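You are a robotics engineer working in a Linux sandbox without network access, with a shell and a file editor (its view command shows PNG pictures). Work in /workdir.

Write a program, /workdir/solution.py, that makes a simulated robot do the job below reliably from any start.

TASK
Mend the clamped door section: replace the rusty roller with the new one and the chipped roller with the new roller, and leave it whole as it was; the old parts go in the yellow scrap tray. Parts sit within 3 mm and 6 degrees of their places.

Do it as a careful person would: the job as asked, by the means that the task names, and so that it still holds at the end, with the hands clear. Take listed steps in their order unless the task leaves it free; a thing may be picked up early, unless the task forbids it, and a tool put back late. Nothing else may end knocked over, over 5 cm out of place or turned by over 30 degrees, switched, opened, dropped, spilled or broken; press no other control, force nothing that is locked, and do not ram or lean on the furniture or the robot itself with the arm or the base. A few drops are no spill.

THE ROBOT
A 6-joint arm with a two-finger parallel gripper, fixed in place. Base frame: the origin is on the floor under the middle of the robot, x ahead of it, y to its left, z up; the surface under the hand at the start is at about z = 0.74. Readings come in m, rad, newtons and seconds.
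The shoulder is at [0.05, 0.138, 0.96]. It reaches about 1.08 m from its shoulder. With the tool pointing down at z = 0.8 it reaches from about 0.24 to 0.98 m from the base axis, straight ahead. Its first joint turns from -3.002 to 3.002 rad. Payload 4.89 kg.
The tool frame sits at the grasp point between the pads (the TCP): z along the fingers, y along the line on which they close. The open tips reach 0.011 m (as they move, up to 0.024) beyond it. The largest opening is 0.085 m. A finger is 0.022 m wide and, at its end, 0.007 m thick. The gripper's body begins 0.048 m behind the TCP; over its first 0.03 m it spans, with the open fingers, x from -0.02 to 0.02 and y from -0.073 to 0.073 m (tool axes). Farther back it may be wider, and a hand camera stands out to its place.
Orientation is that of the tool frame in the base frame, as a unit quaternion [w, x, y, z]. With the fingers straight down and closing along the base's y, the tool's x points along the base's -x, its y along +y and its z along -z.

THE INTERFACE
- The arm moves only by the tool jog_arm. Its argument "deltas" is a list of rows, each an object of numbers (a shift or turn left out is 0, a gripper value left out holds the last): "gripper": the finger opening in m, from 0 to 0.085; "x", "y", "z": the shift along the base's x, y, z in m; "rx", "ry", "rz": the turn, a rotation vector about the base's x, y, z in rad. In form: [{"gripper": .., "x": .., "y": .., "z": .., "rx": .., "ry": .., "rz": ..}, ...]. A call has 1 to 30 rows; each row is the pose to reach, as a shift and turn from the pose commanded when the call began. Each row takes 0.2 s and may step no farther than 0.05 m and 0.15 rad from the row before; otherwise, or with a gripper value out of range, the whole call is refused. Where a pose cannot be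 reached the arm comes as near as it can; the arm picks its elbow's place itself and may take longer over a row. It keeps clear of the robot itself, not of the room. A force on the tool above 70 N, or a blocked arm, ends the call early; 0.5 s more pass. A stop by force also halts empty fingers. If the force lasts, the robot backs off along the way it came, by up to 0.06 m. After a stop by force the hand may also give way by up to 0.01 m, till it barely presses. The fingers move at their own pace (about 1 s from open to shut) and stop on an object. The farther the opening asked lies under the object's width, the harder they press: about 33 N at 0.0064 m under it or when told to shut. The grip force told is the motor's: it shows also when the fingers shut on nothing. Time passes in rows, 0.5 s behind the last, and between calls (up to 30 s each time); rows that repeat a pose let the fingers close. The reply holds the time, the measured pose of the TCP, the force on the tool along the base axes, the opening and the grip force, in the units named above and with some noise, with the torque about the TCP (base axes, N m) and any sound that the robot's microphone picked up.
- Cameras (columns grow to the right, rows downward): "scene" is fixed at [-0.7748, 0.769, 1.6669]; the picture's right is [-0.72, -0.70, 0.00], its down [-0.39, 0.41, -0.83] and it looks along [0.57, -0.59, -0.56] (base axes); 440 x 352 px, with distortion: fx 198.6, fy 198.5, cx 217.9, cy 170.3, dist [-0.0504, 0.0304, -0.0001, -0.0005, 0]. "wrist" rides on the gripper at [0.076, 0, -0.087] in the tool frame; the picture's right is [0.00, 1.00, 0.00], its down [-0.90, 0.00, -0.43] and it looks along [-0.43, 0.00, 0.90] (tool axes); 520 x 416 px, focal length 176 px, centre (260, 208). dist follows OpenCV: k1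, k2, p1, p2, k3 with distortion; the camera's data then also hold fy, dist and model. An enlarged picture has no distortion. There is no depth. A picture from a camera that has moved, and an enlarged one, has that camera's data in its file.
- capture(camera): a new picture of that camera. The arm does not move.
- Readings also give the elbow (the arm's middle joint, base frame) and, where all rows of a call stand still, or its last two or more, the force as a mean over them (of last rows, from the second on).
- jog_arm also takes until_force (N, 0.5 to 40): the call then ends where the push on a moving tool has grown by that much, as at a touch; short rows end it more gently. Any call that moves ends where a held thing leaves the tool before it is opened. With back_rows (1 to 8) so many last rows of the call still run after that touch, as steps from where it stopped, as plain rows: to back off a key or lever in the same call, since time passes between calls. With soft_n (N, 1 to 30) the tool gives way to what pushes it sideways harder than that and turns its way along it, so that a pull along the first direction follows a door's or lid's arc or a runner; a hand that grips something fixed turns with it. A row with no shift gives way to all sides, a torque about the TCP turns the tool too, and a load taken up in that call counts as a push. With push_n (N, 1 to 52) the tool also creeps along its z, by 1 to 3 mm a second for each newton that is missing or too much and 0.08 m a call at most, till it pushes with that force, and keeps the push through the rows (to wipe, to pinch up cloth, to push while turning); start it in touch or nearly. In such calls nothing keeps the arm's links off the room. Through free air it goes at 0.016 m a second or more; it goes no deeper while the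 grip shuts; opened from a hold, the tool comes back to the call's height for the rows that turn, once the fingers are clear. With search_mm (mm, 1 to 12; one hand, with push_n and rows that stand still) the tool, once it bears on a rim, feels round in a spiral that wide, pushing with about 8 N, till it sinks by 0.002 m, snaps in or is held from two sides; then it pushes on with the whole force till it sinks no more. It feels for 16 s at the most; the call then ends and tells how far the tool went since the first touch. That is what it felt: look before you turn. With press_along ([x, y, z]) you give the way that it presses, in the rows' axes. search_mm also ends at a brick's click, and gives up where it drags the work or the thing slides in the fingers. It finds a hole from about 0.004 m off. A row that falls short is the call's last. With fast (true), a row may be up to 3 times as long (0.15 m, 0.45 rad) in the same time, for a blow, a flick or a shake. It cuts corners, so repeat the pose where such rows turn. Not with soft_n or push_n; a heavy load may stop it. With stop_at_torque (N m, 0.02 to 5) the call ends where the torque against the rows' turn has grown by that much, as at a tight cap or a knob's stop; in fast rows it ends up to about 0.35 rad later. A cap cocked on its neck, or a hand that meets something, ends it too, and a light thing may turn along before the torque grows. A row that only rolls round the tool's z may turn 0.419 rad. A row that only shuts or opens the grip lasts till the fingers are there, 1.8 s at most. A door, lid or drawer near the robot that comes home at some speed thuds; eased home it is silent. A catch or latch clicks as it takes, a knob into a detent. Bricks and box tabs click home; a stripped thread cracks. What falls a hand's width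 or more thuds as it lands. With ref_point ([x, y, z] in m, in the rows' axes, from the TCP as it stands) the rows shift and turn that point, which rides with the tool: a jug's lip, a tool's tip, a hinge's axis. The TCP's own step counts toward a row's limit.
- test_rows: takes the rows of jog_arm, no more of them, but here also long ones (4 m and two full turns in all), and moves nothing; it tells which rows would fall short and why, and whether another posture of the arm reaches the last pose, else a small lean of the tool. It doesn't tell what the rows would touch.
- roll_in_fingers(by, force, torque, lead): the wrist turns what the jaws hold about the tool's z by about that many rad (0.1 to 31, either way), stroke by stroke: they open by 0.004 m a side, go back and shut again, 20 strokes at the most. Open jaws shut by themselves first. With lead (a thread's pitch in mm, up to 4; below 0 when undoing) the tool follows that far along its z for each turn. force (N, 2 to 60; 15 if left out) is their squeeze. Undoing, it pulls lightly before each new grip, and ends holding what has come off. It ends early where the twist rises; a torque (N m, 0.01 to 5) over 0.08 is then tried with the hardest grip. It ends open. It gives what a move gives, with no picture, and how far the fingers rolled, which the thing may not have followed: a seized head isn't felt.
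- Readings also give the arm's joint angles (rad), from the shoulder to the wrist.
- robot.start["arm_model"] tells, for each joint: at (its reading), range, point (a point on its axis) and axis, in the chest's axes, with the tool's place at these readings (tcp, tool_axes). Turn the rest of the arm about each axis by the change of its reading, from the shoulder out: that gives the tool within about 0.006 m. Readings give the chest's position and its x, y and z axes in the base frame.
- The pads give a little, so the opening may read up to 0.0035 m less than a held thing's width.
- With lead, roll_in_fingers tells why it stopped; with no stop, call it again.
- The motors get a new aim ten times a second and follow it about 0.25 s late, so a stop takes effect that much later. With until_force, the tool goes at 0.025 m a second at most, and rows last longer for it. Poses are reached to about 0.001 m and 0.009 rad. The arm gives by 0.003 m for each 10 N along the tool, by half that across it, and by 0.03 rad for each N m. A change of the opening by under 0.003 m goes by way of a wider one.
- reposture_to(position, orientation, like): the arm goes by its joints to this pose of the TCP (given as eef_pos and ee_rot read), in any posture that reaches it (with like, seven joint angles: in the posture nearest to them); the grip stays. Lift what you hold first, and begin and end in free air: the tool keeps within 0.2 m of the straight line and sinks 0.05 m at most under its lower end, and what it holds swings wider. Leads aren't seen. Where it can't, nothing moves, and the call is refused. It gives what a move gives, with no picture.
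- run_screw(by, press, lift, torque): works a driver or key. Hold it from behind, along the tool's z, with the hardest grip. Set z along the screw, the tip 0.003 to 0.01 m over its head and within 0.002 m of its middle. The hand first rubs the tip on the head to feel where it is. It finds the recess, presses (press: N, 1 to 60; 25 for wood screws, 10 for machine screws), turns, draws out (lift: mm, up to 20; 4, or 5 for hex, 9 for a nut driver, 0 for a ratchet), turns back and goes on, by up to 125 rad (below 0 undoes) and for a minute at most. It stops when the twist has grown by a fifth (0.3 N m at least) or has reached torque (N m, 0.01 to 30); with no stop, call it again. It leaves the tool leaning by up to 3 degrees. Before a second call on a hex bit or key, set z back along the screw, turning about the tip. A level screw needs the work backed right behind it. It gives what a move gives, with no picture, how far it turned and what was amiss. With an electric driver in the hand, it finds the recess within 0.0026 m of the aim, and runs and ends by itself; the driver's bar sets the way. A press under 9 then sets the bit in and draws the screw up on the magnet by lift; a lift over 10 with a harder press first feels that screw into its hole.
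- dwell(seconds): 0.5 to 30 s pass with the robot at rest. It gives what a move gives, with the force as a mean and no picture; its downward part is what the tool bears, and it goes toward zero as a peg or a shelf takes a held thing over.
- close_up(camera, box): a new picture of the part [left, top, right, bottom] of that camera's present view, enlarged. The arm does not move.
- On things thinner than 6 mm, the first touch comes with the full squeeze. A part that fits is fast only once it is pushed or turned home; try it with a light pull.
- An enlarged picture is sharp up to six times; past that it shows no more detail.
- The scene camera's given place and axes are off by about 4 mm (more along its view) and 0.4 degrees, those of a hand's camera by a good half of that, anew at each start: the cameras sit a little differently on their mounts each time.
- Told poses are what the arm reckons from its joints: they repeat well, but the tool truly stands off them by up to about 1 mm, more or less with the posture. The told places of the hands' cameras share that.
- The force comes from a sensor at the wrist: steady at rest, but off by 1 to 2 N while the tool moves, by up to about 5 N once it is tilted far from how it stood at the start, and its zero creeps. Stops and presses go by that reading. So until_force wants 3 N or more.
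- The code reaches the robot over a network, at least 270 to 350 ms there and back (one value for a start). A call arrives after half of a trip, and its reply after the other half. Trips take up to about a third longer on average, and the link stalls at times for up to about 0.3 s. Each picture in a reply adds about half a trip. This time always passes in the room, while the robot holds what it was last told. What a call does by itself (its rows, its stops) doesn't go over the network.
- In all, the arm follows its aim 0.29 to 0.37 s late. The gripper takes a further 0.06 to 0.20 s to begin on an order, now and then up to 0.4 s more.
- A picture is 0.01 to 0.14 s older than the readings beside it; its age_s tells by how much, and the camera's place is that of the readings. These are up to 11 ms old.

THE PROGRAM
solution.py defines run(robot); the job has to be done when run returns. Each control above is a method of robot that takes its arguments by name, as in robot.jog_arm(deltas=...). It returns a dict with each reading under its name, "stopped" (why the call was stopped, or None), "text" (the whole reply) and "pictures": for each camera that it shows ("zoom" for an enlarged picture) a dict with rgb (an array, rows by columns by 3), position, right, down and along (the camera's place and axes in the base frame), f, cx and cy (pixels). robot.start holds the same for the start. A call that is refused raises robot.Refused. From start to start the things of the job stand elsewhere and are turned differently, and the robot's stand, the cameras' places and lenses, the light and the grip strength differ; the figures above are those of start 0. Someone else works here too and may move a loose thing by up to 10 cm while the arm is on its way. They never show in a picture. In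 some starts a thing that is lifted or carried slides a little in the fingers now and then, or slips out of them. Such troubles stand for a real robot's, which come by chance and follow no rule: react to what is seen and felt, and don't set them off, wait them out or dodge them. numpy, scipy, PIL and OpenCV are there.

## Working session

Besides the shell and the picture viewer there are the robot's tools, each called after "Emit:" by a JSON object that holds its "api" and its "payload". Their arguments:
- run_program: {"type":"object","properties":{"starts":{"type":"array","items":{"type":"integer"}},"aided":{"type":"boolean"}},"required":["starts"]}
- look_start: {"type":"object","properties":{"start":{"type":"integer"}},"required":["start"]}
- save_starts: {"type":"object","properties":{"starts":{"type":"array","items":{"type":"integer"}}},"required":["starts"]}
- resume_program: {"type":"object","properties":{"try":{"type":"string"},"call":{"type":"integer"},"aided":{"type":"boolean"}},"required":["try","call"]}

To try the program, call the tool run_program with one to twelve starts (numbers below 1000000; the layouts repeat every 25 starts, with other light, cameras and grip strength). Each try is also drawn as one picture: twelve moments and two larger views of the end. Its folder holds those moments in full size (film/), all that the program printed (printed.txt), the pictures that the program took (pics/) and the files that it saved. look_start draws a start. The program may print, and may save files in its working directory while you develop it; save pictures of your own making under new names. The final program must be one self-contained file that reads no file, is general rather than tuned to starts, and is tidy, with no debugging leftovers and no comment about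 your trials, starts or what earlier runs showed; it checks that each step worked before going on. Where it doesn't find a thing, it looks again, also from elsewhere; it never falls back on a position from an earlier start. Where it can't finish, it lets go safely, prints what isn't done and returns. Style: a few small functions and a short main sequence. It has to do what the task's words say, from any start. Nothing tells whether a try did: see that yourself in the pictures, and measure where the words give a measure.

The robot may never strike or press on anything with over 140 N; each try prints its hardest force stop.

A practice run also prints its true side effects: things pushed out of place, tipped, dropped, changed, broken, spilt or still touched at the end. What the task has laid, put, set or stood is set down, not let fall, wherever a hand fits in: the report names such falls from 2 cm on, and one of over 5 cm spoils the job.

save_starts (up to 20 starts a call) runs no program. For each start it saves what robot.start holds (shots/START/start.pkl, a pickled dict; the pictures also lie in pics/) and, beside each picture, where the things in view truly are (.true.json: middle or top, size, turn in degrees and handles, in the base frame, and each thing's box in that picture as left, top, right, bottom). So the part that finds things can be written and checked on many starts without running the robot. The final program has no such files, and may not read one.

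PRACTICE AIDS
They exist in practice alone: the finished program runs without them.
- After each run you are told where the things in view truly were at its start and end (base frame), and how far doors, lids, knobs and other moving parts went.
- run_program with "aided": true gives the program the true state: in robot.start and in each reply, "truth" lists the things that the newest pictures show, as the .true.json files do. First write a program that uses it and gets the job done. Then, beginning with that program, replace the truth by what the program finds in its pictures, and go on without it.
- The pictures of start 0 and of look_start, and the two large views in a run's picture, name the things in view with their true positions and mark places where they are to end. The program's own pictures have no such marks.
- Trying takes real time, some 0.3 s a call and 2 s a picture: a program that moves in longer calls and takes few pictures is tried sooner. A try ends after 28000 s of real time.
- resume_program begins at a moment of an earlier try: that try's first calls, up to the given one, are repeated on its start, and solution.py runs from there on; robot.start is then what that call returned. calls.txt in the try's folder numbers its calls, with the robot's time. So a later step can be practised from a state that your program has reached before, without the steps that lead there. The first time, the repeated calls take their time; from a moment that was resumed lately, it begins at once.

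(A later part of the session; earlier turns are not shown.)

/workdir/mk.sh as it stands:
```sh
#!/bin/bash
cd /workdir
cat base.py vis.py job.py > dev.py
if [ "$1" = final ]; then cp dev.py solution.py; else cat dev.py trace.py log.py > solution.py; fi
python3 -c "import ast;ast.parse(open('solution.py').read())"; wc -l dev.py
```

```bash
cd /workdir && cat job.py
```

```text
# ---------------------------------------------------------------- the parts
# A thing's pose is that of the middle of its top face. The door's x runs along it, its y into the pockets.

@dataclass(eq=False)
class Part:
    """A thing's size and width in the fingers, how it is known in a picture, and where it was last seen or held."""
    name: str
    size: tuple
    width: float = 0.0
    outline: np.ndarray = None
    cell: float = 0.003
    spacing: float = 0.05
    turns: object = None
    where: object = None
    share: float = 0.55
    test: object = lambda view, pose: True
    free: tuple = (0, 1, 5)
    pose: np.ndarray = None
    view: View = None

    @property
    def body(self):
        x, y, z = self.size
        return np.array([(-x / 2, x / 2), (-y / 2, y / 2), (-z, 0)])


def yellow(colours, depth=1.5):
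    red, green, blue = np.moveaxis(colours, -1, 0)
    return (green > depth * blue) & (red > 0.85 * green) & (red < 1.6 * green)


def brass_patches(plan):
    """Where a plan in millimetres shows a patch of brass as large as a rivet's head."""
    brass = yellow(plan, 1.95).astype(float)
    return (ndimage.uniform_filter(brass, 9) > 0.6) & (ndimage.uniform_filter(brass, 29) < 0.33)


def is_head(view, pose):
    """Brass with no brass round it."""
    around = yellow(view.colours(carry(pose, ring(0, 0, 0.013)[:, 0])))
    return yellow(view.tint(pose, 0, 0, 0.003)) and around.sum() < 0.2 * len(around)


def is_lying_rivet(view, pose):
    return is_head(view, pose) and view.tint(pose, -0.02, 0, 0.0015).mean() > 0.55 * np.median(view.rgb)


def is_new_roller(view, pose):
    """Bare metal, with a dark rivet hole and a brass axle."""
    face, hole, axle = view.tint(pose, 0, 0, 0.02), view.tint(pose, 0, 0.0105, 0.0028), view.tint(pose, 0, -0.0135, 0.0015)
    warmth = (axle[0] / axle[2]) / (face[0] / face[2])
    return face.max() < 1.4 * face.min() and hole.sum() < 0.62 * face.sum() and 1.5 < warmth < 3


def is_worn_roller(view, pose):
    face, hole = view.tint(pose, 0, 0, 0.02), view.tint(pose, 0, 0.0105, 0.0028)
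    return hole.sum() < 0.8 * face.sum() and not is_new_roller(view, pose)


def is_tray(view, pose):
    """Yellow inside the rim and none round it."""
    rings = box(0.112, 0.152, -0.012)[:, 0], box(0.17, 0.21, -0.015)[:, 0]
    inside, outside = (yellow(view.colours(carry(pose, points[points[:, 1] < 0.04]))) for points in rings)
    return inside.sum() > 0.8 * len(inside) and outside.sum() < 0.2 * len(outside)


def is_block(view, pose):
    """Wood with two dark holes."""
    face = view.tint(pose, 0, 0, 0.012)
    return face[0] > 1.2 * face[2] and all(view.tint(pose, x, 0, 0.0025).sum() < 0.7 * face.sum() for x in HOLES)


def is_strip(view, pose):
    """An even grey band that stops at both ends."""
    before, left, middle, right, after = (view.tint(pose, x, 0, 0.005).mean() for x in (-0.215, -0.14, 0, 0.14, 0.215))
    steps = abs(np.log([left / middle, right / middle, left / before, right / after]))
    return middle > 0.5 * np.median(view.rgb) and steps[:2].max() < 0.3 and steps[2:].min() > 0.15


def shows_grooves(view, pose):
    groove, land = (view.colours(carry(pose, list(product(np.arange(-0.18, 0.18, 0.002), np.add(GROOVES, y), [0])))).sum(1)
                    for y in (0, 0.003))
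    return len(groove) > 20 and np.percentile(groove, 80) < 0.9 * np.median(land)


HOLES = (-0.022, 0.022)
GROOVES = (-0.006, 0, 0.006)
HALF_ROUND = np.radians(range(-90, 90, 2))
NEW = Part("new roller", (0.052, 0.045, 0.019), 0.052, cell=0.0015, turns=np.radians(range(0, 360, 6)), test=is_new_roller,
           outline=np.vstack([box(0.052, 0.045, corner=0.003), ring(0, 0.0105, 0.0039, count=30), ring(0, -0.0135, 0.0035, count=16)]))
WORN = replace(NEW, name="worn roller", test=is_worn_roller)
RIVET = Part("rivet", (0.014, 0.014, 0.037), 0.014, cell=0.001, spacing=0.02, turns=[0], where=brass_patches, share=0.85,
             free=(0, 1), outline=ring(0, 0, 0.007, -0.005, 40))
# A lying rivet's pose is that of the middle of its head, with the shaft toward -x.
LYING_RIVET = replace(RIVET, name="fallen rivet", size=(0.064, 0.014, 0.0078), turns=np.radians(range(0, 360, 8)), free=(0, 1, 5),
                      share=0.72, test=is_lying_rivet, outline=np.vstack([line((a, s * b), (c, s * d), z, 0.001) for s in (-1, 1) for a, b, c, d, z in (
                          (0.0055, 0, 0.0055, 0.005, 0), (-0.0055, 0.007, 0.004, 0.007, 0),
                          (-0.0055, 0.004, -0.0055, 0.007, 0), (-0.029, 0.003, -0.008, 0.003, -0.003))]))
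TRAY = Part("scrap tray", (0.124, 0.164, 0.03), spacing=0.12, turns=HALF_ROUND, test=is_tray,
            outline=box(0.124, 0.164, gap=0.005, corner=0.008))
BLOCK = Part("rivet block", (0.09, 0.044, 0.03), cell=0.0015, spacing=0.09, turns=HALF_ROUND[::2], test=is_block,
             outline=np.vstack([box(0.09, 0.044, gap=0.005, corner=0.004)] + [ring(x, 0, 0.004) for x in HOLES]))
STRIP = Part("cover strip", (0.38, 0.024, 0.014), 0.024, turns=np.radians(range(-90, 90)), test=is_strip, outline=np.vstack(
    [box(0.38, 0.024, gap=0.004, corner=0.004)] + [line((x, -0.008), (x, 0.008), gap=0.0008) for x in (-0.19, 0.19)]))
GROOVED_STRIP = replace(STRIP, test=shows_grooves, outline=np.vstack(
    [STRIP.outline] + [line((-0.184, y + side), (0.184, y + side), gap=0.008) for y in GROOVES for side in (-0.0007, 0.0007)]))
DOOR = Part("door section", (0.46, 0.06, 0.052), spacing=0.46, turns=np.radians(range(-20, 21)), free=(0, 1, 2, 5), outline=np.vstack(
    [line((-0.23, -0.021), (0.23, -0.021), gap=0.006)] + [edge for s in (-1, 1) for edge in (
        line((s * 0.23, -0.021), (s * 0.23, 0.024), gap=0.002), line((s * 0.204, 0.024), (s * 0.23, 0.024)),
        line((s * 0.204, 0.024), (s * 0.204, 0.038), gap=0.002), line((s * 0.12, 0.038), (s * 0.204, 0.038)),
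        line((s * 0.067, 0.027), (s * 0.067, 0.07), 0.005), line((s * 0.093, 0.027), (s * 0.093, 0.07), 0.005))]))
DOOR_TOP = BENCH + DOOR.size[2]
# The height at which the hand and what it holds pass over the door.
CLEAR = DOOR_TOP + 0.06
# The door with its strip, clamps, feet and rollers, as boxes.
DOOR_SOLIDS = np.array([[(-0.23, 0.23), (-0.021, 0.024), (-0.03, 0)], [(-0.204, 0.204), (-0.021, 0.038), (-0.03, 0)],
                        [(-0.19, 0.19), (-0.012, 0.012), (0, 0.014)]]
                       + [[(x - 0.013, x + 0.013), (0.027, 0.072), (-0.03, 0.013)] for x in (-0.08, 0.08)]
                       + [[(x - 0.04, x + 0.04), (-0.025, 0.08), (-0.052, -0.027)] for x in (-0.08, 0.08)]
                       + [[(x - 0.026, x + 0.026), (-0.043, 0), (-0.024, -0.005)] for x in (-0.165, 0.165)])
# The tool's pose on a part.
STRIP_GRIP = frame(z=0.012, yaw=np.pi / 2) @ DOWN
RIVET_GRIP = frame(z=0.0155) @ DOWN
WHEEL_GRIP = frame(0, -0.0235, 0.0045) @ DOWN


def fingertip(opening):
    """How far the fingers reach beyond the tool point."""
    return np.interp(opening, [0, 0.03, 0.052, 0.064, 0.085], [0.0244, 0.024, 0.0213, 0.019, 0.0115])


def fingers(opening):
    """Points of the fingers and their linkage in the tool frame."""
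    y = opening / 2
    return np.vstack([cloud((-0.011, 0.011), (s * y, s * (y + 0.012)), (-0.024, fingertip(opening))) for s in (-1, 1)]
                     + [cloud((-0.015, 0.015), (-y - 0.033, y + 0.033), (-0.09, -0.024), 0.01)])


def hand(opening):
    """Points of the fingers, the hand's body and its camera."""
    return np.vstack([fingers(opening), cloud((-0.054, 0.04), (-0.04, 0.04), (-0.2, -0.08), 0.02),
                      cloud((0.04, 0.098), (-0.015, 0.015), (-0.115, -0.08), 0.015)])


# ---------------------------------------------------------------- finding things

def spot(view, part, near, radius):
    """The pose of the nearest such part that a picture shows round a place, or None."""
    found = [best_fit(view, part.outline, [guess @ frame(y=k * part.cell) for k in (0, -2, 2)], 2 * part.cell, part.free)
             for guess in view.search(part.outline, near, radius, part.cell, part.turns, 6, part.spacing, part.where)]
    return min((pose for pose, share in found if share > part.share and part.test(view, pose)),
               key=lambda T: apart(T, near), default=None)


def look(arm, part, place):
    """Follows up a part seen round a place till it has a picture from right above it; tells whether it got one."""
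    for _ in range(3):
        if not arm.hover(place, BENCH + 0.3 - place[2, 3]):
            break
        view = arm.zoom(place, max(0.2, 0.55 * part.size[0]))
        pose = spot(view, part, place, 0.22)
        if pose is None:
            break
        if apart(pose, place) < 0.03:
            part.pose, part.view = pose, view
            return True
        place = level(pose, place[2, 3], heading(place))
    return False


def ground(site, pose):
    """The height of what lies under a place: the door or the bench."""
    x, y, _ = carry(inv(site.door), pose[:3, 3])
    return DOOR_TOP if abs(x) < 0.23 and -0.025 < y < 0.04 else BENCH


def locate(arm, site, *guises):
    """Looks for a part where it was last, on the door, then all over the bench; gives the guise in which it is found."""
    last = guises[0].pose
    x = carry(inv(site.door), last[:3, 3])[0]
    places = [(last, BENCH), (site.door @ frame(np.clip(x, -0.15, 0.15)), DOOR_TOP)]
    for grid in (product((-0.33, 0, 0.33), (0.12, -0.18)), product((-0.5, -0.17, 0.17, 0.5), (0.2, -0.05))):
        places += sorted(((site.door @ frame(x, y), BENCH) for x, y in grid), key=lambda place: apart(place[0], last))
    arm.rise(CLEAR + 0.04)
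    for (place, floor), part in product(places, guises):
        if look(arm, part, level(place, floor + part.size[2], heading(site.door))) and ground(site, part.pose) == floor:
            return part
    raise Miss(f"no {guises[0].name} was found")


def find_door(arm):
    """Sweeps the bench for the door section; gives its rough pose."""
    door, whole = replace(DOOR), np.vstack([DOOR.outline, STRIP.outline + [(0, 0, STRIP.size[2]), (0, 0, 0)]])
    x, y, _ = arm.pose[:3, 3] - arm.root
    arm.rise(BENCH + 0.3)
    for bearing in sorted((-1.0, -0.5, 0, 0.5, 1.0), key=lambda bearing: abs(bearing - np.arctan2(y, x))):
        front = frame(*arm.root[:2], 0, bearing - np.pi / 2)
        arm.move(front @ frame(0, 0.5, BENCH + 0.41, roll=0.35) @ DOWN, gripper=0.085)
        plane = front @ frame(0, 0.65, DOOR_TOP)
        if look(arm, door, arm.zoom(plane, 1).search(whole, plane, 0.45, 0.005, HALF_ROUND)[0]):
            return level(door.pose, DOOR_TOP)
    raise Miss("the door section was not found")


def calibrate(arm, block):
    """Finds how the camera sits on its mount from three views of the rivet block; gives the block's pose."""
    holes = [(x, 0, 0) for x in HOLES]
    pictures, seen = [], []
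    for turn, height in ((0, 0.1), (1.5, 0.1), (-1.5, 0.06)):
        arm.hover(block @ frame(yaw=turn), height)
        view = arm.zoom(block, 0.05)
        pose = view.search(BLOCK.outline, block, 0.03, 0.001, np.radians([-4, 0, 4]))[0]
        pose, _ = fit([view], BLOCK.outline, pose, 0.003, (0, 1, 2, 5))
        pictures.append(view.picture)
        seen.append(view.pixel(carry(pose, holes)))

    def misses(x):
        points = carry(block @ frame(x[6], x[7], 0, x[8]), holes)
        pixels = [View(picture, nudge(x)).pixel(points) for picture in pictures]
        return np.r_[np.ravel(pixels) - np.ravel(seen), x[:3] / 0.005, x[3:6] / 0.008]

    result = least_squares(misses, np.zeros(9), x_scale=1e-3)
    if abs(result.fun).max() > 4:
        raise Miss("the views of the rivet block disagree")
    arm.correction = nudge(result.x)
    return block @ frame(*result.x[6:8], 0, result.x[8])


def spot_end(view, part, guess, x):
    """Where the point at x along the strip or the door is in a close picture."""
    outline = part.outline - [(x, 0, 0), (0, 0, 0)]
    outline = outline[abs(outline[:, 0, 0]) < 0.06]
    pose, _ = best_fit(view, outline, view.search(outline, guess @ frame(x), 0.016, 0.0004, [0], 8, 0.003), 0.0012)
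    return pose[:3, 3]


def measure(arm, part, guess):
    """The exact pose of the strip or the door, and the close pictures of its ends from which it comes."""
    arm.rise(CLEAR + 0.04)
    views = {}
    for x in sorted((-0.18, 0.18), key=lambda x: apart(guess @ frame(x), arm.pose)):
        arm.hover(guess @ frame(x), 0.1)
        views[x] = arm.zoom(guess @ frame(x), 0.06)
    left, right = (spot_end(views[x], part, guess, x) for x in sorted(views))
    pose, share = fit(views.values(), part.outline, frame(*(left + right) / 2, np.arctan2(*(right - left)[1::-1])), 0.0012)
    if share < 0.7 or abs(np.linalg.norm(right - left) - 0.36) > 0.004 or not all(part.test(view, pose) for view in views.values()):
        raise Miss(f"the {part.name} does not lie as it should")
    return pose, list(views.values())


def recheck(arm, part):
    """A last look at a small part from just above it."""
    view = arm.zoom(part.pose, 0.7 * part.size[0])
    pose, share = fit([view], part.outline, part.pose, 0.003, part.free)
    if share < 0.5 or not part.test(view, pose):
        raise Miss(f"the {part.name} is not where it was")
    part.pose = pose


def seen_hold(arm):
    """The load's pose in the tool frame, as the camera sees it."""
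    pose, _ = fit([arm.zoom(arm.load.pose, 0.04)], arm.load.outline, arm.load.pose, 0.003)
    return inv(arm.pose) @ pose


# ---------------------------------------------------------------- room for the hand

def elbow_room(view, door, middle, radius, own=()):
    """From a picture, a function that tells how far some points stay from all that stands round a place.

    The door is known; anything else but bare bench and the own (pose, box) pairs is taken for a steep hill."""
    cell = 0.003
    plane = level(middle, BENCH, heading(door))
    image, ticks = view.plan(plane, radius, cell)
    image = cv2.GaussianBlur(np.log(image + 20), (0, 0), 0.6)
    slope = np.nan_to_num(np.hypot(*(np.linalg.norm(d, axis=2) for d in np.gradient(image, axis=(0, 1)))), nan=1)
    known = np.zeros(slope.shape, np.uint8)
    eye = carry(inv(plane), view.camera[:3, 3])
    for pose, solid in [(door, solid) for solid in DOOR_SOLIDS] + list(own):
        rays = carry(inv(plane) @ pose, list(product(*solid))) - eye
        shade = eye[:2] - rays[:, :2] * eye[2] / rays[:, 2:]
        cv2.fillConvexPoly(known, cv2.convexHull(np.round((shade - ticks[0]) / cell).astype(np.int32)), 1)
    known = ndimage.distance_transform_edt(known == 0) < 5
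    # Soft shadows have no sharp edge in them.
    edges = ndimage.binary_propagation((slope > 0.12) & ~known, np.ones((3, 3)), (slope > 0.05) & ~known)
    labels, _ = ndimage.label(ndimage.binary_opening(~edges, iterations=2))
    central = labels[np.hypot(*np.meshgrid(ticks, ticks)) < radius / 2]
    bare = labels == np.bincount(central[central > 0], minlength=1).argmax()
    beside = cell * (ndimage.distance_transform_edt(bare) - ndimage.distance_transform_edt(~bare))

    def clearance(points):
< truncated lines 294-322 >
...h[0], y - wish[1]) + 0.005 * abs(turn))
               for x in np.arange(-0.24, 0.25, 0.03) for y in np.arange(-0.29, -0.08, 0.02) for turn in turns]
    return roomiest(arm, clearance, points, options, 0.035) @ inv(grip)


def loose_grip(arm, clearance, roller):
    """The grip on a loose roller for which there is most room."""
    opening = roller.width + PLAY
    ways = [(y, turn, 0.08 * abs(y)) for y in (-0.026, -0.02, -0.01, 0, 0.01, 0.02) for turn in (0, np.pi)]
    ways += [(-0.005, turn, 0.003) for turn in (-np.pi / 2, np.pi / 2)]
    options = [(roller.pose @ frame(0, y, 0.011 * abs(lean) - 0.015, turn, roll=lean) @ frame(z=fingertip(opening)) @ DOWN,
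                cost + 0.005 * abs(lean)) for y, turn, cost in ways for lean in np.arange(-0.6, 0.61, 0.15)]
    return inv(roller.pose) @ roomiest(arm, clearance, hand(opening), options, 0.012)


def covered(view, pose):
    """How much of the tray's floor under a roller's pose is hidden by something."""
    points = carry(pose, cloud((-0.02, 0.02), (-0.02, 0.02), (-0.008, -0.008)))
    return 1 - yellow(view.colours(points)).sum() / len(points)


def tray_place(arm, site):
    """A pose in the free half of the tray, tipped up as far as the arm's reach asks for."""
    view = locate(arm, site, site.tray).view
    flat = min((site.tray.pose @ frame(0, y, -0.007) for y in (0.033, -0.031)), key=lambda T: max(covered(view, T), 0.2))
    heel = frame(0, -0.0225, -0.019)
    for lean in np.arange(0, 0.9, 0.05):
        pose = flat @ heel @ frame(roll=lean) @ inv(heel)
        if arm.reaches(pose @ WHEEL_GRIP, frame(z=0.09) @ pose @ WHEEL_GRIP):
            return pose
    raise Miss("the scrap tray is out of reach")


# ---------------------------------------------------------------- handling

def travel(arm, goal, height=CLEAR, gripper=None):
    """Goes up, over at that height, and down to a pose."""
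    arm.rise(height)
    arm.go(frame(z=max(0, height - goal[2, 3])) @ goal, gripper)
    arm.go(goal)


def take(arm, part, grip, last_look=False, doubt=0.0):
    """Comes down on a part and grips it; doubt is by how much its place and width may be off."""
    travel(arm, frame(z=0.035) @ part.pose @ grip, gripper=part.width + PLAY + 2 * doubt)
    if last_look:
        recheck(arm, part)
        arm.go(frame(z=0.03) @ part.pose @ grip)
    arm.feel(part.pose @ grip, 6, 0.003)
    if apart(arm.pose, part.pose @ grip) > 0.006:
        raise Miss(f"the fingers met something on their way to the {part.name}")
    arm.grip(0)
    if abs(arm.width - part.width) > 0.005 + doubt:
        raise Miss(f"the {part.name} is not in the fingers")
    # The fingers centre and square the part between them; what it is off by along their faces stays.
    off = inv(arm.pose) @ part.pose @ grip
    arm.load, arm.hold = part, nudge([off[0, 3], 0, off[2, 3], 0, rotvec(off)[1], 0]) @ inv(grip)


def pull(arm, goal, step):
    """Draws the load out of its seat, and lets go of it if it is stuck."""
    if arm.feel(goal, 35, step):
        name = arm.load.name
        arm.release()
        raise Miss(f"the {name} is stuck")


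def set_down(arm, pose):
    """Lowers the load to a pose till it bears on something, and lets go."""
    goal = pose @ inv(arm.hold)
    travel(arm, frame(z=0.025) @ goal)
    if not arm.feel(frame(z=-0.012) @ goal, 3, 0.0015):
        raise Miss(f"the {arm.load.name} found nothing to rest on")
    arm.release()
    arm.go(arm.aim @ frame(z=-0.02))
    arm.rise(CLEAR)


def grip_strip(arm, site, doubt=0.0):
    """Grips the strip's middle; close before the door, the hand keeps as far off it as the open fingers need."""
    y = (inv(site.door) @ site.strip.pose)[1, 3]
    if -0.061 - doubt < y < -0.04:
        site.strip.pose = frame(*(-0.061 - doubt - y) * site.door[:3, 1]) @ site.strip.pose
    take(arm, site.strip, STRIP_GRIP, doubt=doubt)


def relocate_strip(arm, site):
    locate(arm, site, site.strip)


def lay_strip_flat(arm, site):
    """Brings a fallen strip to its parking place, and tips it over if it is on its side."""
    grip_strip(arm, site, 0.007)
    on_side = arm.width < 0.019
    set_down(arm, site.parking)
    if on_side:
        upright = replace(site.strip, width=0.014, pose=site.parking @ frame(z=0.01))
        take(arm, upright, frame(z=0.004) @ STRIP_GRIP, doubt=0.003)
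        set_down(arm, site.parking @ frame(z=0.008, roll=-0.8))
    site.strip.pose = site.parking


def flip_strip(arm, site):
    """Hangs the strip from one end, lays it down on its other face as it pivots between the pads, and swaps its ends back."""
    def by_end(x, z, lean):
        return frame(x, 0, z, pitch=lean) @ frame(z=0.012) @ STRIP_GRIP

    take(arm, site.strip, by_end(-0.165, -0.005, -0.7), doubt=0.003)
    arm.rise(BENCH + 0.42)
    for lean in np.linspace(-0.7, 1.05, 8):
        arm.go(site.parking @ by_end(-0.185, 0.39, lean))
    for slope in np.linspace(0.2, 1.5, 11):
        x, z = 0.36 * np.sin(slope) + 0.04 * slope - 0.25, 0.36 * np.cos(slope) - 0.014
        arm.go(site.parking @ by_end(x, z, min(1.05, 2 * np.cos(slope))))
    arm.feel(frame(z=-0.03) @ arm.aim, 5)
    arm.release()
    site.strip.pose = site.parking
    grip_strip(arm, site, 0.007)
    set_down(arm, site.parking @ frame(yaw=np.pi))
    site.strip.pose = site.parking


def find_strip(arm, site):
    """Measures the loose strip; one that is not in its place with the grooves up is sought and put right."""
    for remedy in (relocate_strip, lay_strip_flat, flip_strip, None):
        try:
            guess = level(site.strip.pose, ground(site, site.strip.pose) + STRIP.size[2])
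            site.strip.pose, _ = measure(arm, GROOVED_STRIP, guess)
            return
        except Miss:
            if remedy is None:
                raise
            remedy(arm, site)


def take_strip(arm, site):
    if apart(site.strip.pose, site.strip_seat) > 0.002:
        find_strip(arm, site)
    grip_strip(arm, site)
    pull(arm, frame(z=0.02) @ arm.aim, 0.003)


def take_loose_roller(arm, site, roller, pocket):
    """Takes a roller by its wheel end; one that lies elsewhere or askew is first laid before the pocket."""
    for _ in range(3):
        locate(arm, site, roller)
        clearance = elbow_room(roller.view, site.door, roller.pose, 0.16, [(roller.pose, roller.body + [(0, 0), (-0.01, 0), (0, 0)])])
        off, tool = inv(pocket) @ roller.pose, roller.pose @ WHEEL_GRIP
        if (abs(off[0, 3]) < 0.2 and off[1, 3] < 0 and abs(heading(off)) < 0.9 and arm.reaches(tool)
                and clearance(carry(tool, fingers(roller.width + PLAY))) > 0.003):
            return take(arm, roller, WHEEL_GRIP, last_look=True)
        grip = loose_grip(arm, clearance, roller)
        place = free_place(arm, site.door, roller, grip, ((inv(site.door) @ pocket)[0, 3], -0.12), (0, -0.8, 0.8, -1.6, 1.6))
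        arm.go(frame(z=0.16) @ roller.pose @ grip, roller.width + PLAY)
        take(arm, roller, grip, last_look=True)
        set_down(arm, place)
    raise Miss(f"the {roller.name} could not be laid ready")


def take_fallen_rivet(arm, site, rivet):
    """Takes a rivet that stands as it is, one that lies at a slant from which it can be stood up, if need be from free bench."""
    def by_head(lean, turn=-np.pi / 2):
        return frame(pitch=lean) @ frame(-0.0092 * np.sin(lean), 0, 0.0188, turn) @ DOWN

    def is_loose(view, pose):
        return is_head(view, pose) and all(apart(level(pose, DOOR_TOP), end.rivet_seat) > 0.027 for end in site.ends)

    lying, standing, points = replace(LYING_RIVET, pose=rivet.pose), replace(RIVET, test=is_loose), hand(rivet.width + PLAY)
    for _ in range(3):
        found = locate(arm, site, lying, standing)
        rivet.pose = found.pose
        if found is standing:
            return take(arm, rivet, RIVET_GRIP)
        clearance = elbow_room(lying.view, site.door, lying.pose, 0.2, [(lying.pose, lying.body)])
        tool = lying.pose @ by_head(0.7)
        if arm.reaches(tool, frame(z=0.12) @ tool) and clearance(carry(tool, points)) > 0.003:
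            take(arm, lying, by_head(0.7))
            arm.load, arm.hold = rivet, arm.hold @ frame(0.0055, 0, 0.0009, pitch=np.radians(81)) @ frame(yaw=-np.pi / 2)
            return
        options = [(lying.pose @ by_head(lean, turn), 0.005 * abs(lean)) for lean in (-0.5, 0, 0.5) for turn in (-np.pi / 2, np.pi / 2)]
        grip = inv(lying.pose) @ roomiest(arm, clearance, points, options, 0.012)
        place = free_place(arm, site.door, lying, grip, (0, -0.14), (0, np.pi))
        take(arm, lying, grip)
        set_down(arm, place)
    raise Miss("the rivet could not be laid ready")


def find_rivet(arm, site, end):
    """The hole that a rivet is in; one that has fallen is stood in the block."""
    for hole in sorted((end.rivet_seat, site.stand), key=lambda hole: apart(hole, end.rivet.pose)):
        if apart(hole, end.rivet.pose) < 0.003:
            return hole
        arm.rise(CLEAR + 0.04)
        if arm.hover(hole, 0.1) and yellow(arm.zoom(hole, 0.04).tint(hole, 0, 0, 0.004), 1.9):
            return hole
    take_fallen_rivet(arm, site, end.rivet)
    let_go(arm, site)
    return site.stand


def draw_rivet(arm, rivet, hole):
    rivet.pose = hole
    take(arm, rivet, RIVET_GRIP)
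    pull(arm, frame(z=0.03) @ arm.aim, 0.004)


def push_rivet(arm, hole, force):
    travel(arm, frame(z=0.034) @ hole @ inv(arm.hold), CLEAR + 0.015)
    if not arm.push_in(hole, DOWNWARD, force, 0.013):
        raise Miss("the rivet did not go into its hole")


def let_go(arm, site):
    """Puts down safely what is still held."""
    if not arm.load:
        return
    if arm.load.name == RIVET.name:
        push_rivet(arm, site.stand, 5)
        arm.release()
    elif arm.load.name == STRIP.name:
        set_down(arm, site.parking)
    else:
        set_down(arm, free_place(arm, site.door, arm.load, inv(arm.hold), ((inv(site.door) @ arm.pose)[0, 3], -0.12)))


# ---------------------------------------------------------------- the steps
# Each step can be begun again after a miss, with or without its part in the fingers.

def survey(arm, site):
    """Finds the door, the rivet block, a parking place for the strip and the rusty end."""
    site.door = find_door(arm)
    block = replace(BLOCK, pose=site.door @ frame(-0.3, -0.05))
    locate(arm, site, block)
    site.stand = calibrate(arm, block.pose) @ frame(HOLES[1], 0, 0.011)
    site.door, views = measure(arm, DOOR, site.door)
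    site.strip_seat = site.door @ frame(z=0.014)
    site.strip.pose, site.tray.pose = site.strip_seat, site.door @ frame(0.3)
    site.parking = free_place(arm, site.door, STRIP, STRIP_GRIP, (0, -0.26))

    def redness(pocket):
        red, green, _ = min(views, key=lambda view: apart(view.camera, pocket)).tint(pocket, 0, -0.0165, 0.004)
        return red / green

    pockets = sorted((site.door @ frame(x, -0.0105, -0.005) for x in (-0.165, 0.165)), key=redness, reverse=True)
    for end, pocket in zip(site.ends, pockets):
        end.pocket, end.rivet_seat = pocket, pocket @ frame(0, 0.0105, 0.016)
        end.worn.pose, end.new.pose, end.rivet.pose = pocket, site.door @ frame(-0.25, 0.1), end.rivet_seat


def park_strip(arm, site):
    if not arm.load:
        take_strip(arm, site)
    set_down(arm, site.parking)


def park_rivet(arm, site, end):
    let_go(arm, site)
    if find_rivet(arm, site, end) is end.rivet_seat:
        draw_rivet(arm, end.rivet, end.rivet_seat)
        let_go(arm, site)


def scrap_roller(arm, site, end):
    place = tray_place(arm, site)
    if not arm.load and apart(end.worn.pose, end.pocket) < 0.025:
        take(arm, end.worn, WHEEL_GRIP)
        pull(arm, end.pocket @ frame(y=-0.045) @ inv(arm.hold), 0.003)
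    elif not arm.load:
        take_loose_roller(arm, site, end.worn, end.pocket)
    travel(arm, frame(z=0.08) @ place @ inv(arm.hold))
    tray = site.tray.pose
    if not is_tray(arm.zoom(tray, 0.2), tray):
        raise Miss("the scrap tray has moved")
    set_down(arm, place)
    view = locate(arm, site, site.tray).view
    if covered(view, site.tray.pose @ inv(tray) @ level(place, tray[2, 3] - 0.007)) < 0.4:
        raise Miss(f"the {end.worn.name} is not in the tray")


def insert_roller(arm, site, end):
    let_go(arm, site)
    take_loose_roller(arm, site, end.new, end.pocket)
    gripped = seen_hold(arm)
    seat = end.pocket @ frame(z=0.0008)
    mouth = seat @ frame(y=-0.04) @ inv(arm.hold)
    travel(arm, mouth, mouth[2, 3] + 0.004)
    if apart(seen_hold(arm), gripped) > 0.001:
        raise Miss("the new roller has slid in the fingers")
    if not arm.push_in(seat, seat[:3, 1], 6, 0.003):
        arm.go(mouth)
        raise Miss("the new roller did not go into its pocket")
    arm.release()


def refit_rivet(arm, site, end):
    let_go(arm, site)
    draw_rivet(arm, end.rivet, find_rivet(arm, site, end))
    push_rivet(arm, end.rivet_seat, 20)
    if not arm.snapped:
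        raise Miss("the rivet did not snap home")
    arm.release()


def refit_strip(arm, site):
    let_go(arm, site)
    take_strip(arm, site)
    for turn in (0, 0.007, -0.007):
        seat = site.strip_seat @ frame(yaw=turn)
        travel(arm, frame(z=0.02) @ seat @ inv(arm.hold))
        if arm.push_in(seat, DOWNWARD, 12, 0.005) and arm.snapped:
            break
    else:
        raise Miss("the cover strip did not snap home")
    arm.release()
    site.strip.pose, _ = measure(arm, GROOVED_STRIP, site.strip_seat)
    if apart(site.strip.pose, site.strip_seat) > 0.002:
        raise Miss("the cover strip sits askew")


def withdraw(arm, site):
    let_go(arm, site)
    arm.rise(BENCH + 0.3)


def insist(arm, site, step, *arguments):
    """Tries a step till it works, a few times at most; tells whether it did."""
    for attempt in range(6):
        try:
            if attempt:
                if not arm.load:
                    arm.release()
                arm.rise(CLEAR)
            step(arm, site, *arguments)
            return True
        except (Miss, arm.robot.Refused) as miss:
            print(f"Miss: {miss}")
    return False


def run(robot):
    arm = Arm(robot)
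    ends = [SimpleNamespace(worn=replace(WORN, name=f"{flaw} roller"), new=replace(NEW), rivet=replace(RIVET))
            for flaw in ("rusty", "chipped")]
    site = SimpleNamespace(ends=ends, strip=replace(STRIP), tray=replace(TRAY))
    steps = [("find the door section", survey), ("take off the cover strip", park_strip)]
    for end in ends:
        steps += [(f"draw the {end.worn.name}'s rivet", park_rivet, end), (f"put the {end.worn.name} in the tray", scrap_roller, end),
                  ("slide a new roller in", insert_roller, end), ("push its rivet home", refit_rivet, end)]
    steps.append(("put the cover strip back", refit_strip))
    while steps and insist(arm, site, *steps[0][1:]):
        steps.pop(0)
    insist(arm, site, withdraw)
    print("Not done: " + "; ".join(step[0] for step in steps) if steps else "The door section is mended.")
```

```bash
cd /workdir && sed -n 290,326p job.py; cat trace.py log.py; cat x0.py; cat x3.py; cat sm.py
```

```text
    bare = labels == np.bincount(central[central > 0], minlength=1).argmax()
    beside = cell * (ndimage.distance_transform_edt(bare) - ndimage.distance_transform_edt(~bare))

    def clearance(points):
        x, y, z = carry(inv(plane), points).T
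        side = ndimage.map_coordinates(beside, (np.array([y, x]) - ticks[0]) / cell, order=1, mode="nearest")
        local = carry(inv(door), points)[:, None]
        gaps = np.maximum(DOOR_SOLIDS[..., 0] - local, local - DOOR_SOLIDS[..., 1]).max(2)
        return min(gaps.min(), np.maximum(side, side + (z - 0.02) / 3).min())
    return clearance


def roomiest(arm, clearance, points, options, enough):
    """Of (tool pose, cost) pairs, the pose in reach that leaves the points on the tool most room for its cost."""
    def merit(option):
        T, cost = option
        room = clearance(carry(T, points))
        return min(room, enough) + 4 * min(room, 0.003) - cost - 0.0003 * abs(arm.posture(T)[1])

    options = [(T, cost) for T, cost in options if arm.reaches(T, frame(z=0.16) @ T)]
    if not options:
        raise Miss("the place is out of reach")
    return max(options, key=merit)[0]


def free_place(arm, door, part, grip, wish, turns=(0,)):
    """A pose for a part on bare bench before the door, near the wished place."""
    middle = level(door @ frame(wish[0] / 2, -0.18), BENCH + part.size[2])
    arm.rise(CLEAR + 0.04)
    arm.hover(middle, 0.28)
    clearance = elbow_room(arm.zoom(middle, 0.3), door, middle, 0.36)
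    points = np.vstack([fingers(0.07), carry(inv(grip), cloud(*part.body, 0.01))])
    options = [(level(door @ frame(x, y, 0, turn), middle[2, 3]) @ grip, 0.05 * np.hypot(x - wish[0], y - wish[1]) + 0.005 * abs(turn))
               for x in np.arange(-0.24, 0.25, 0.03) for y in np.arange(-0.29, -0.08, 0.02) for turn in turns]
    return roomiest(arm, clearance, points, options, 0.035) @ inv(grip)


_TRACE = 'find_door locate calibrate measure seen_hold free_place loose_grip covered tray_place take set_down take_strip lay_strip_flat flip_strip take_loose_roller take_fallen_rivet find_rivet draw_rivet push_rivet let_go survey park_strip park_rivet scrap_roller insert_roller refit_rivet refit_strip'.split()


# ================= development harness =================
import time as _time, traceback as _tb, pickle as _pk
_LOG = open('log.txt', 'w'); _S = {'D': np.eye(4), 'n': 0, 'depth': 0, 'pics': [], 'arm': None, 'true': {}}
def _p(T):
    E = inv(_S['D']) @ T
    return '(%.4f %.4f %.4f y%.1f)' % (*E[:3, 3], np.degrees(heading(E)))
def _fmt(x):
    if isinstance(x, np.ndarray) and x.shape == (4, 4): return _p(x) if x[2, 3] > 0.5 else 'rel' + _fmt(np.r_[x[:3, 3]]) + 'lean%.0f' % np.degrees(np.arccos(min(1, abs(x[2, 2]))))
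    if isinstance(x, np.ndarray): return np.array2string(x, precision=4, suppress_small=True) if x.size < 10 else '..'
    if isinstance(x, float): return '%.4f' % x
    if hasattr(x, 'name'): return x.name + ('' if x.pose is None else _p(x.pose))
    if isinstance(x, (tuple, list)): return '[' + ' '.join(map(_fmt, x)) + ']' if len(x) < 7 else '[..]'
    return str(x) if isinstance(x, (str, int, bool, type(None), np.bool_)) else '.'
def note(*a):
    print('  ' * _S['depth'] + ' '.join(map(_fmt, a)), file=_LOG, flush=True)
def _true(r, radius):
    return [f"{t['name'][:7]}{_p(frame(*t.get('centre', t.get('top')), np.radians(t.get('yaw', 0))))}t{t.get('tilt')}" for t in r.get('truth') or []
            if t.get('tilt') is not None and np.linalg.norm(np.array(t.get('centre', t.get('top'))) - _S['tcp']) < radius]
class _Proxy:
    def __init__(s, r): s._r = r; s.start = r.start; s.Refused = r.Refused
    def __getattr__(s, name):
        def call(**k):
            r = getattr(s._r, name)(**k); _S['n'] += 1; arm = _S['arm']
            if name in ('close_up', 'capture'):
                pic = list(r['pictures'].values())[0]
                _S['pics'].append(dict(pic, n=_S['n'], T=arm.pose, C=arm.correction, truth=r.get('truth'), load=arm.load and arm.load.name, hold=arm.hold))
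                note(f"#{_S['n']} pic{len(_S['pics'])-1}", *_true(r, 0.1))
                if arm.load and r.get('truth'):
                    P = arm.load.pose
                    near = [t for t in r['truth'] if t.get('tilt') is not None and t['name'].endswith(arm.load.name[-5:]) and np.linalg.norm(np.array(t['centre']) - P[:3, 3]) < 0.04]
                    for t in near: note('HELD', t['name'], carry(inv(P), t['centre']) + [0, 0, arm.load.size[2] / 2], 'tilt', t['tilt'], 'want %.0f' % np.degrees(np.arccos(min(1, P[2, 2]))))
            elif 'eef_pos' in r:
                T = frame(*r['eef_pos']); T[:3, :3] = Rotation.from_quat(np.roll(r['ee_rot'], -1)).as_matrix(); _S['tcp'] = T[:3, 3]
                F = _S['D'][:3, :3].T @ r['force']
                extra = {a: b for a, b in r.items() if a not in _S['keys'] and not a.startswith(('joints allow', 'stop', 'mean', 'heard')) and a not in ('stopped', 'text', 'pictures', 'truth')}
                snd = [l for l in r['text'].splitlines() if 'sound' in l.lower() or 'hear' in l.lower()]
                note(f"#{_S['n']} t{r['clock']:.0f}", name[:3], len(k.get('deltas', [])), *[f'{a}={b}' for a, b in k.items() if a != 'deltas'], T @ inv(DOWN), 'lean%.0f' % np.degrees(np.arccos(min(1, -T[2, 2]))),
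                     'F(%.1f %.1f %.1f)' % tuple(F), 'w%.4f' % r['gripper_width'], (r['stopped'] or '')[:48], *snd, 'EXTRA ' + str(extra) if extra else '')
            return r
        return call
def _wrap(f, name, quiet=False):
    def g(*a, **k):
        if not quiet: note('>', name, *[x for x in a if _fmt(x) != '.'])
        _S['depth'] += 1
        try: r = f(*a, **k)
        except Exception as e:
            _S['depth'] -= 1; note('!', name, repr(e)); raise
        _S['depth'] -= 1
        if name == 'find_door': _S['D'] = level(r, 0)
        if name == 'measure' and a[1] is DOOR: note('door moved by', r[0]); _S['D'] = level(r[0], 0)
        if name == 'calibrate': note('cal', np.r_[a[0].correction[:3, 3], rotvec(a[0].correction)])
        if r is not None: note('<', name, r)
        return r
    return g
for _n in _TRACE: globals()[_n] = _wrap(globals()[_n], _n, _n in ('fit', 'covered', 'seen_hold', 'loose_grip'))
_fit = fit
def fit(views, outline, pose, reach=0.004, free=(0, 1, 5)):
    r = _fit(views, outline, pose, reach, free)
    import sys as _sys
    if _sys._getframe(1).f_code.co_name != '<genexpr>': note('< fit', r)
    return r
best_fit = _wrap(best_fit, 'best_fit', True)
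_init, _feel = Arm.__init__, Arm.feel
def _init2(self, robot): _S['arm'] = self; _init(self, robot)
def _feel2(self, goal, force, step=0.002):
    if self.load and force != 6 and force != 35 and self.robot.start.get('truth') is not None: self.zoom(self.pose @ frame(z=0.025), 0.04)
    return _feel(self, goal, force, step)
Arm.__init__, Arm.feel = _init2, _feel2
_run = run
def run(robot):
    _S['keys'] = set(robot.start); _S['tcp'] = np.array(robot.start['eef_pos'])
    try: _run(_Proxy(robot))
    except Exception: note(_tb.format_exc()); print('CRASH', _tb.format_exc()[-70:].splitlines()[-1])
    _pk.dump({'pics': _S['pics'], 'D': _S['D']}, open('pics.pkl', 'wb'))

def setup(robot):
    arm = Arm(robot)
    ends = [SimpleNamespace(worn=replace(WORN, name=f"{flaw} roller"), new=replace(NEW), rivet=replace(RIVET)) for flaw in ("rusty", "chipped")]
    site = SimpleNamespace(ends=ends, strip=replace(STRIP), tray=replace(TRAY))
    survey(arm, site)
    return arm, site

def drop(arm, shift, rows=5, lead=3):
    """Opens the fingers while moving: they are open after about `lead` rows."""
    d = [dict(zip('xyz', map(float, np.array(shift) * (k + 1)))) for k in range(rows)]
    d[max(0, lead - 2)]['gripper'] = min(0.085, arm.width + 0.03)
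    part, arm.load = arm.load, None
    arm.read(arm.robot.jog_arm(deltas=d)); arm.aim = arm.pose
    part.pose = arm.pose @ arm.hold

def state(arm, D, name):
    T = arm.robot.capture(camera='scene')['truth'] + arm.robot.capture(camera='wrist')['truth']
    return sorted({(t['tilt'], tuple(np.round(carry(inv(D), t['centre']), 3).tolist()), round(t['yaw'] - np.degrees(heading(D)))) for t in T if t['name'] == name})


def setup(robot):
    arm = Arm(robot)
    ends = [SimpleNamespace(worn=replace(WORN, name=f"{flaw} roller"), new=replace(NEW), rivet=replace(RIVET)) for flaw in ("rusty", "chipped")]
    site = SimpleNamespace(ends=ends, strip=replace(STRIP), tray=replace(TRAY))
    survey(arm, site)
    return arm, site

def drop(arm, shift, rows=5, lead=3):
    """Opens the fingers while moving: they are open after about `lead` rows."""
    d = [dict(zip('xyz', map(float, np.array(shift) * (k + 1)))) for k in range(rows)]
    d[max(0, lead - 2)]['gripper'] = min(0.085, arm.width + 0.03)
    part, arm.load = arm.load, None
    arm.read(arm.robot.jog_arm(deltas=d)); arm.aim = arm.pose
    part.pose = arm.pose @ arm.hold

def state(arm, D, name):
    T = arm.robot.capture(camera='scene')['truth'] + arm.robot.capture(camera='wrist')['truth']
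    return sorted({(t['tilt'], tuple(np.round(carry(inv(D), t['centre']), 3).tolist()), round(t['yaw'] - np.degrees(heading(D)))) for t in T if t['name'] == name})


def run(robot):
    arm, site = setup(robot); D = site.door
    rng = np.random.default_rng(int(abs(D[0, 3] * 1e5)))
    insist(arm, site, park_strip)
    end = site.ends[0]
    for k in range(6):
        draw_rivet(arm, end.rivet, find_rivet(arm, site, end))
        a, b = site.ends[k % 2].rivet_seat[:3, 3], site.stand[:3, 3]
        if rng.random() < 0.5: a, b = b, a
        way = (b - a) * (1, 1, 0); u = way / np.linalg.norm(way); p = a + way * rng.uniform(0.05, 1) - 0.046 * u
        travel(arm, frame(p[0], p[1], CLEAR + 0.015, heading(D)) @ DOWN, CLEAR + 0.015)
        note('== drop', arm.pose)
        drop(arm, 0.02 * u, 4)
        robot.dwell(seconds=2)
        print(k, np.round(carry(inv(D), p + 0.046 * u)[:2], 3), [t for t in state(arm, D, 'push rivet') if not (abs(t[1][0] - 0.165) < 0.003 and abs(t[1][1]) < 0.002)])
        for attempt in range(2):
            try:
                arm.rise(CLEAR); park_rivet(arm, site, end); break
            except Miss as m:
                print('Miss', m)
                if not arm.load: arm.release()
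        else: return
    insist(arm, site, refit_rivet, end)
"""Short account of a run's logs."""
import sys,glob,re,numpy as np
for f in sorted(glob.glob(f'/workdir/runs/{sys.argv[1]}_start*/log.txt')):
    L=open(f).read().splitlines(); print('==',f.split('/')[-2]); step=''; last=''
    for i,l in enumerate(L):
        if l.startswith('> '): step=l.split()[1]
        if l.lstrip().startswith('#') and ' t' in l[:20]: last=l.strip()
        if l.startswith('! '): print('  ',l[2:110],'|',last[:62])
        if 'search_mm' in l: print('   search in',step,l.strip()[:12], re.sub(r'.*\] ','',l)[:90])
        if 'EXTRA' in l and 'search_mm' not in l: print('   extra',step,l.strip()[:10],l.split('EXTRA')[1][:110])
        m=re.search(r'HELD (.*) \[(.*)\] tilt (\S+) want (\S+)',l)
        if m:
            d=np.array(m.group(2).split(),float)
            if np.linalg.norm(d)>0.0023 or abs(float(m.group(3))-float(m.group(4)))>1: print('   slid',step,l.strip(),L[i-1].split()[:2])
```

```bash
cd /workdir && ./mk.sh
```

```text
1005 dev.py
```

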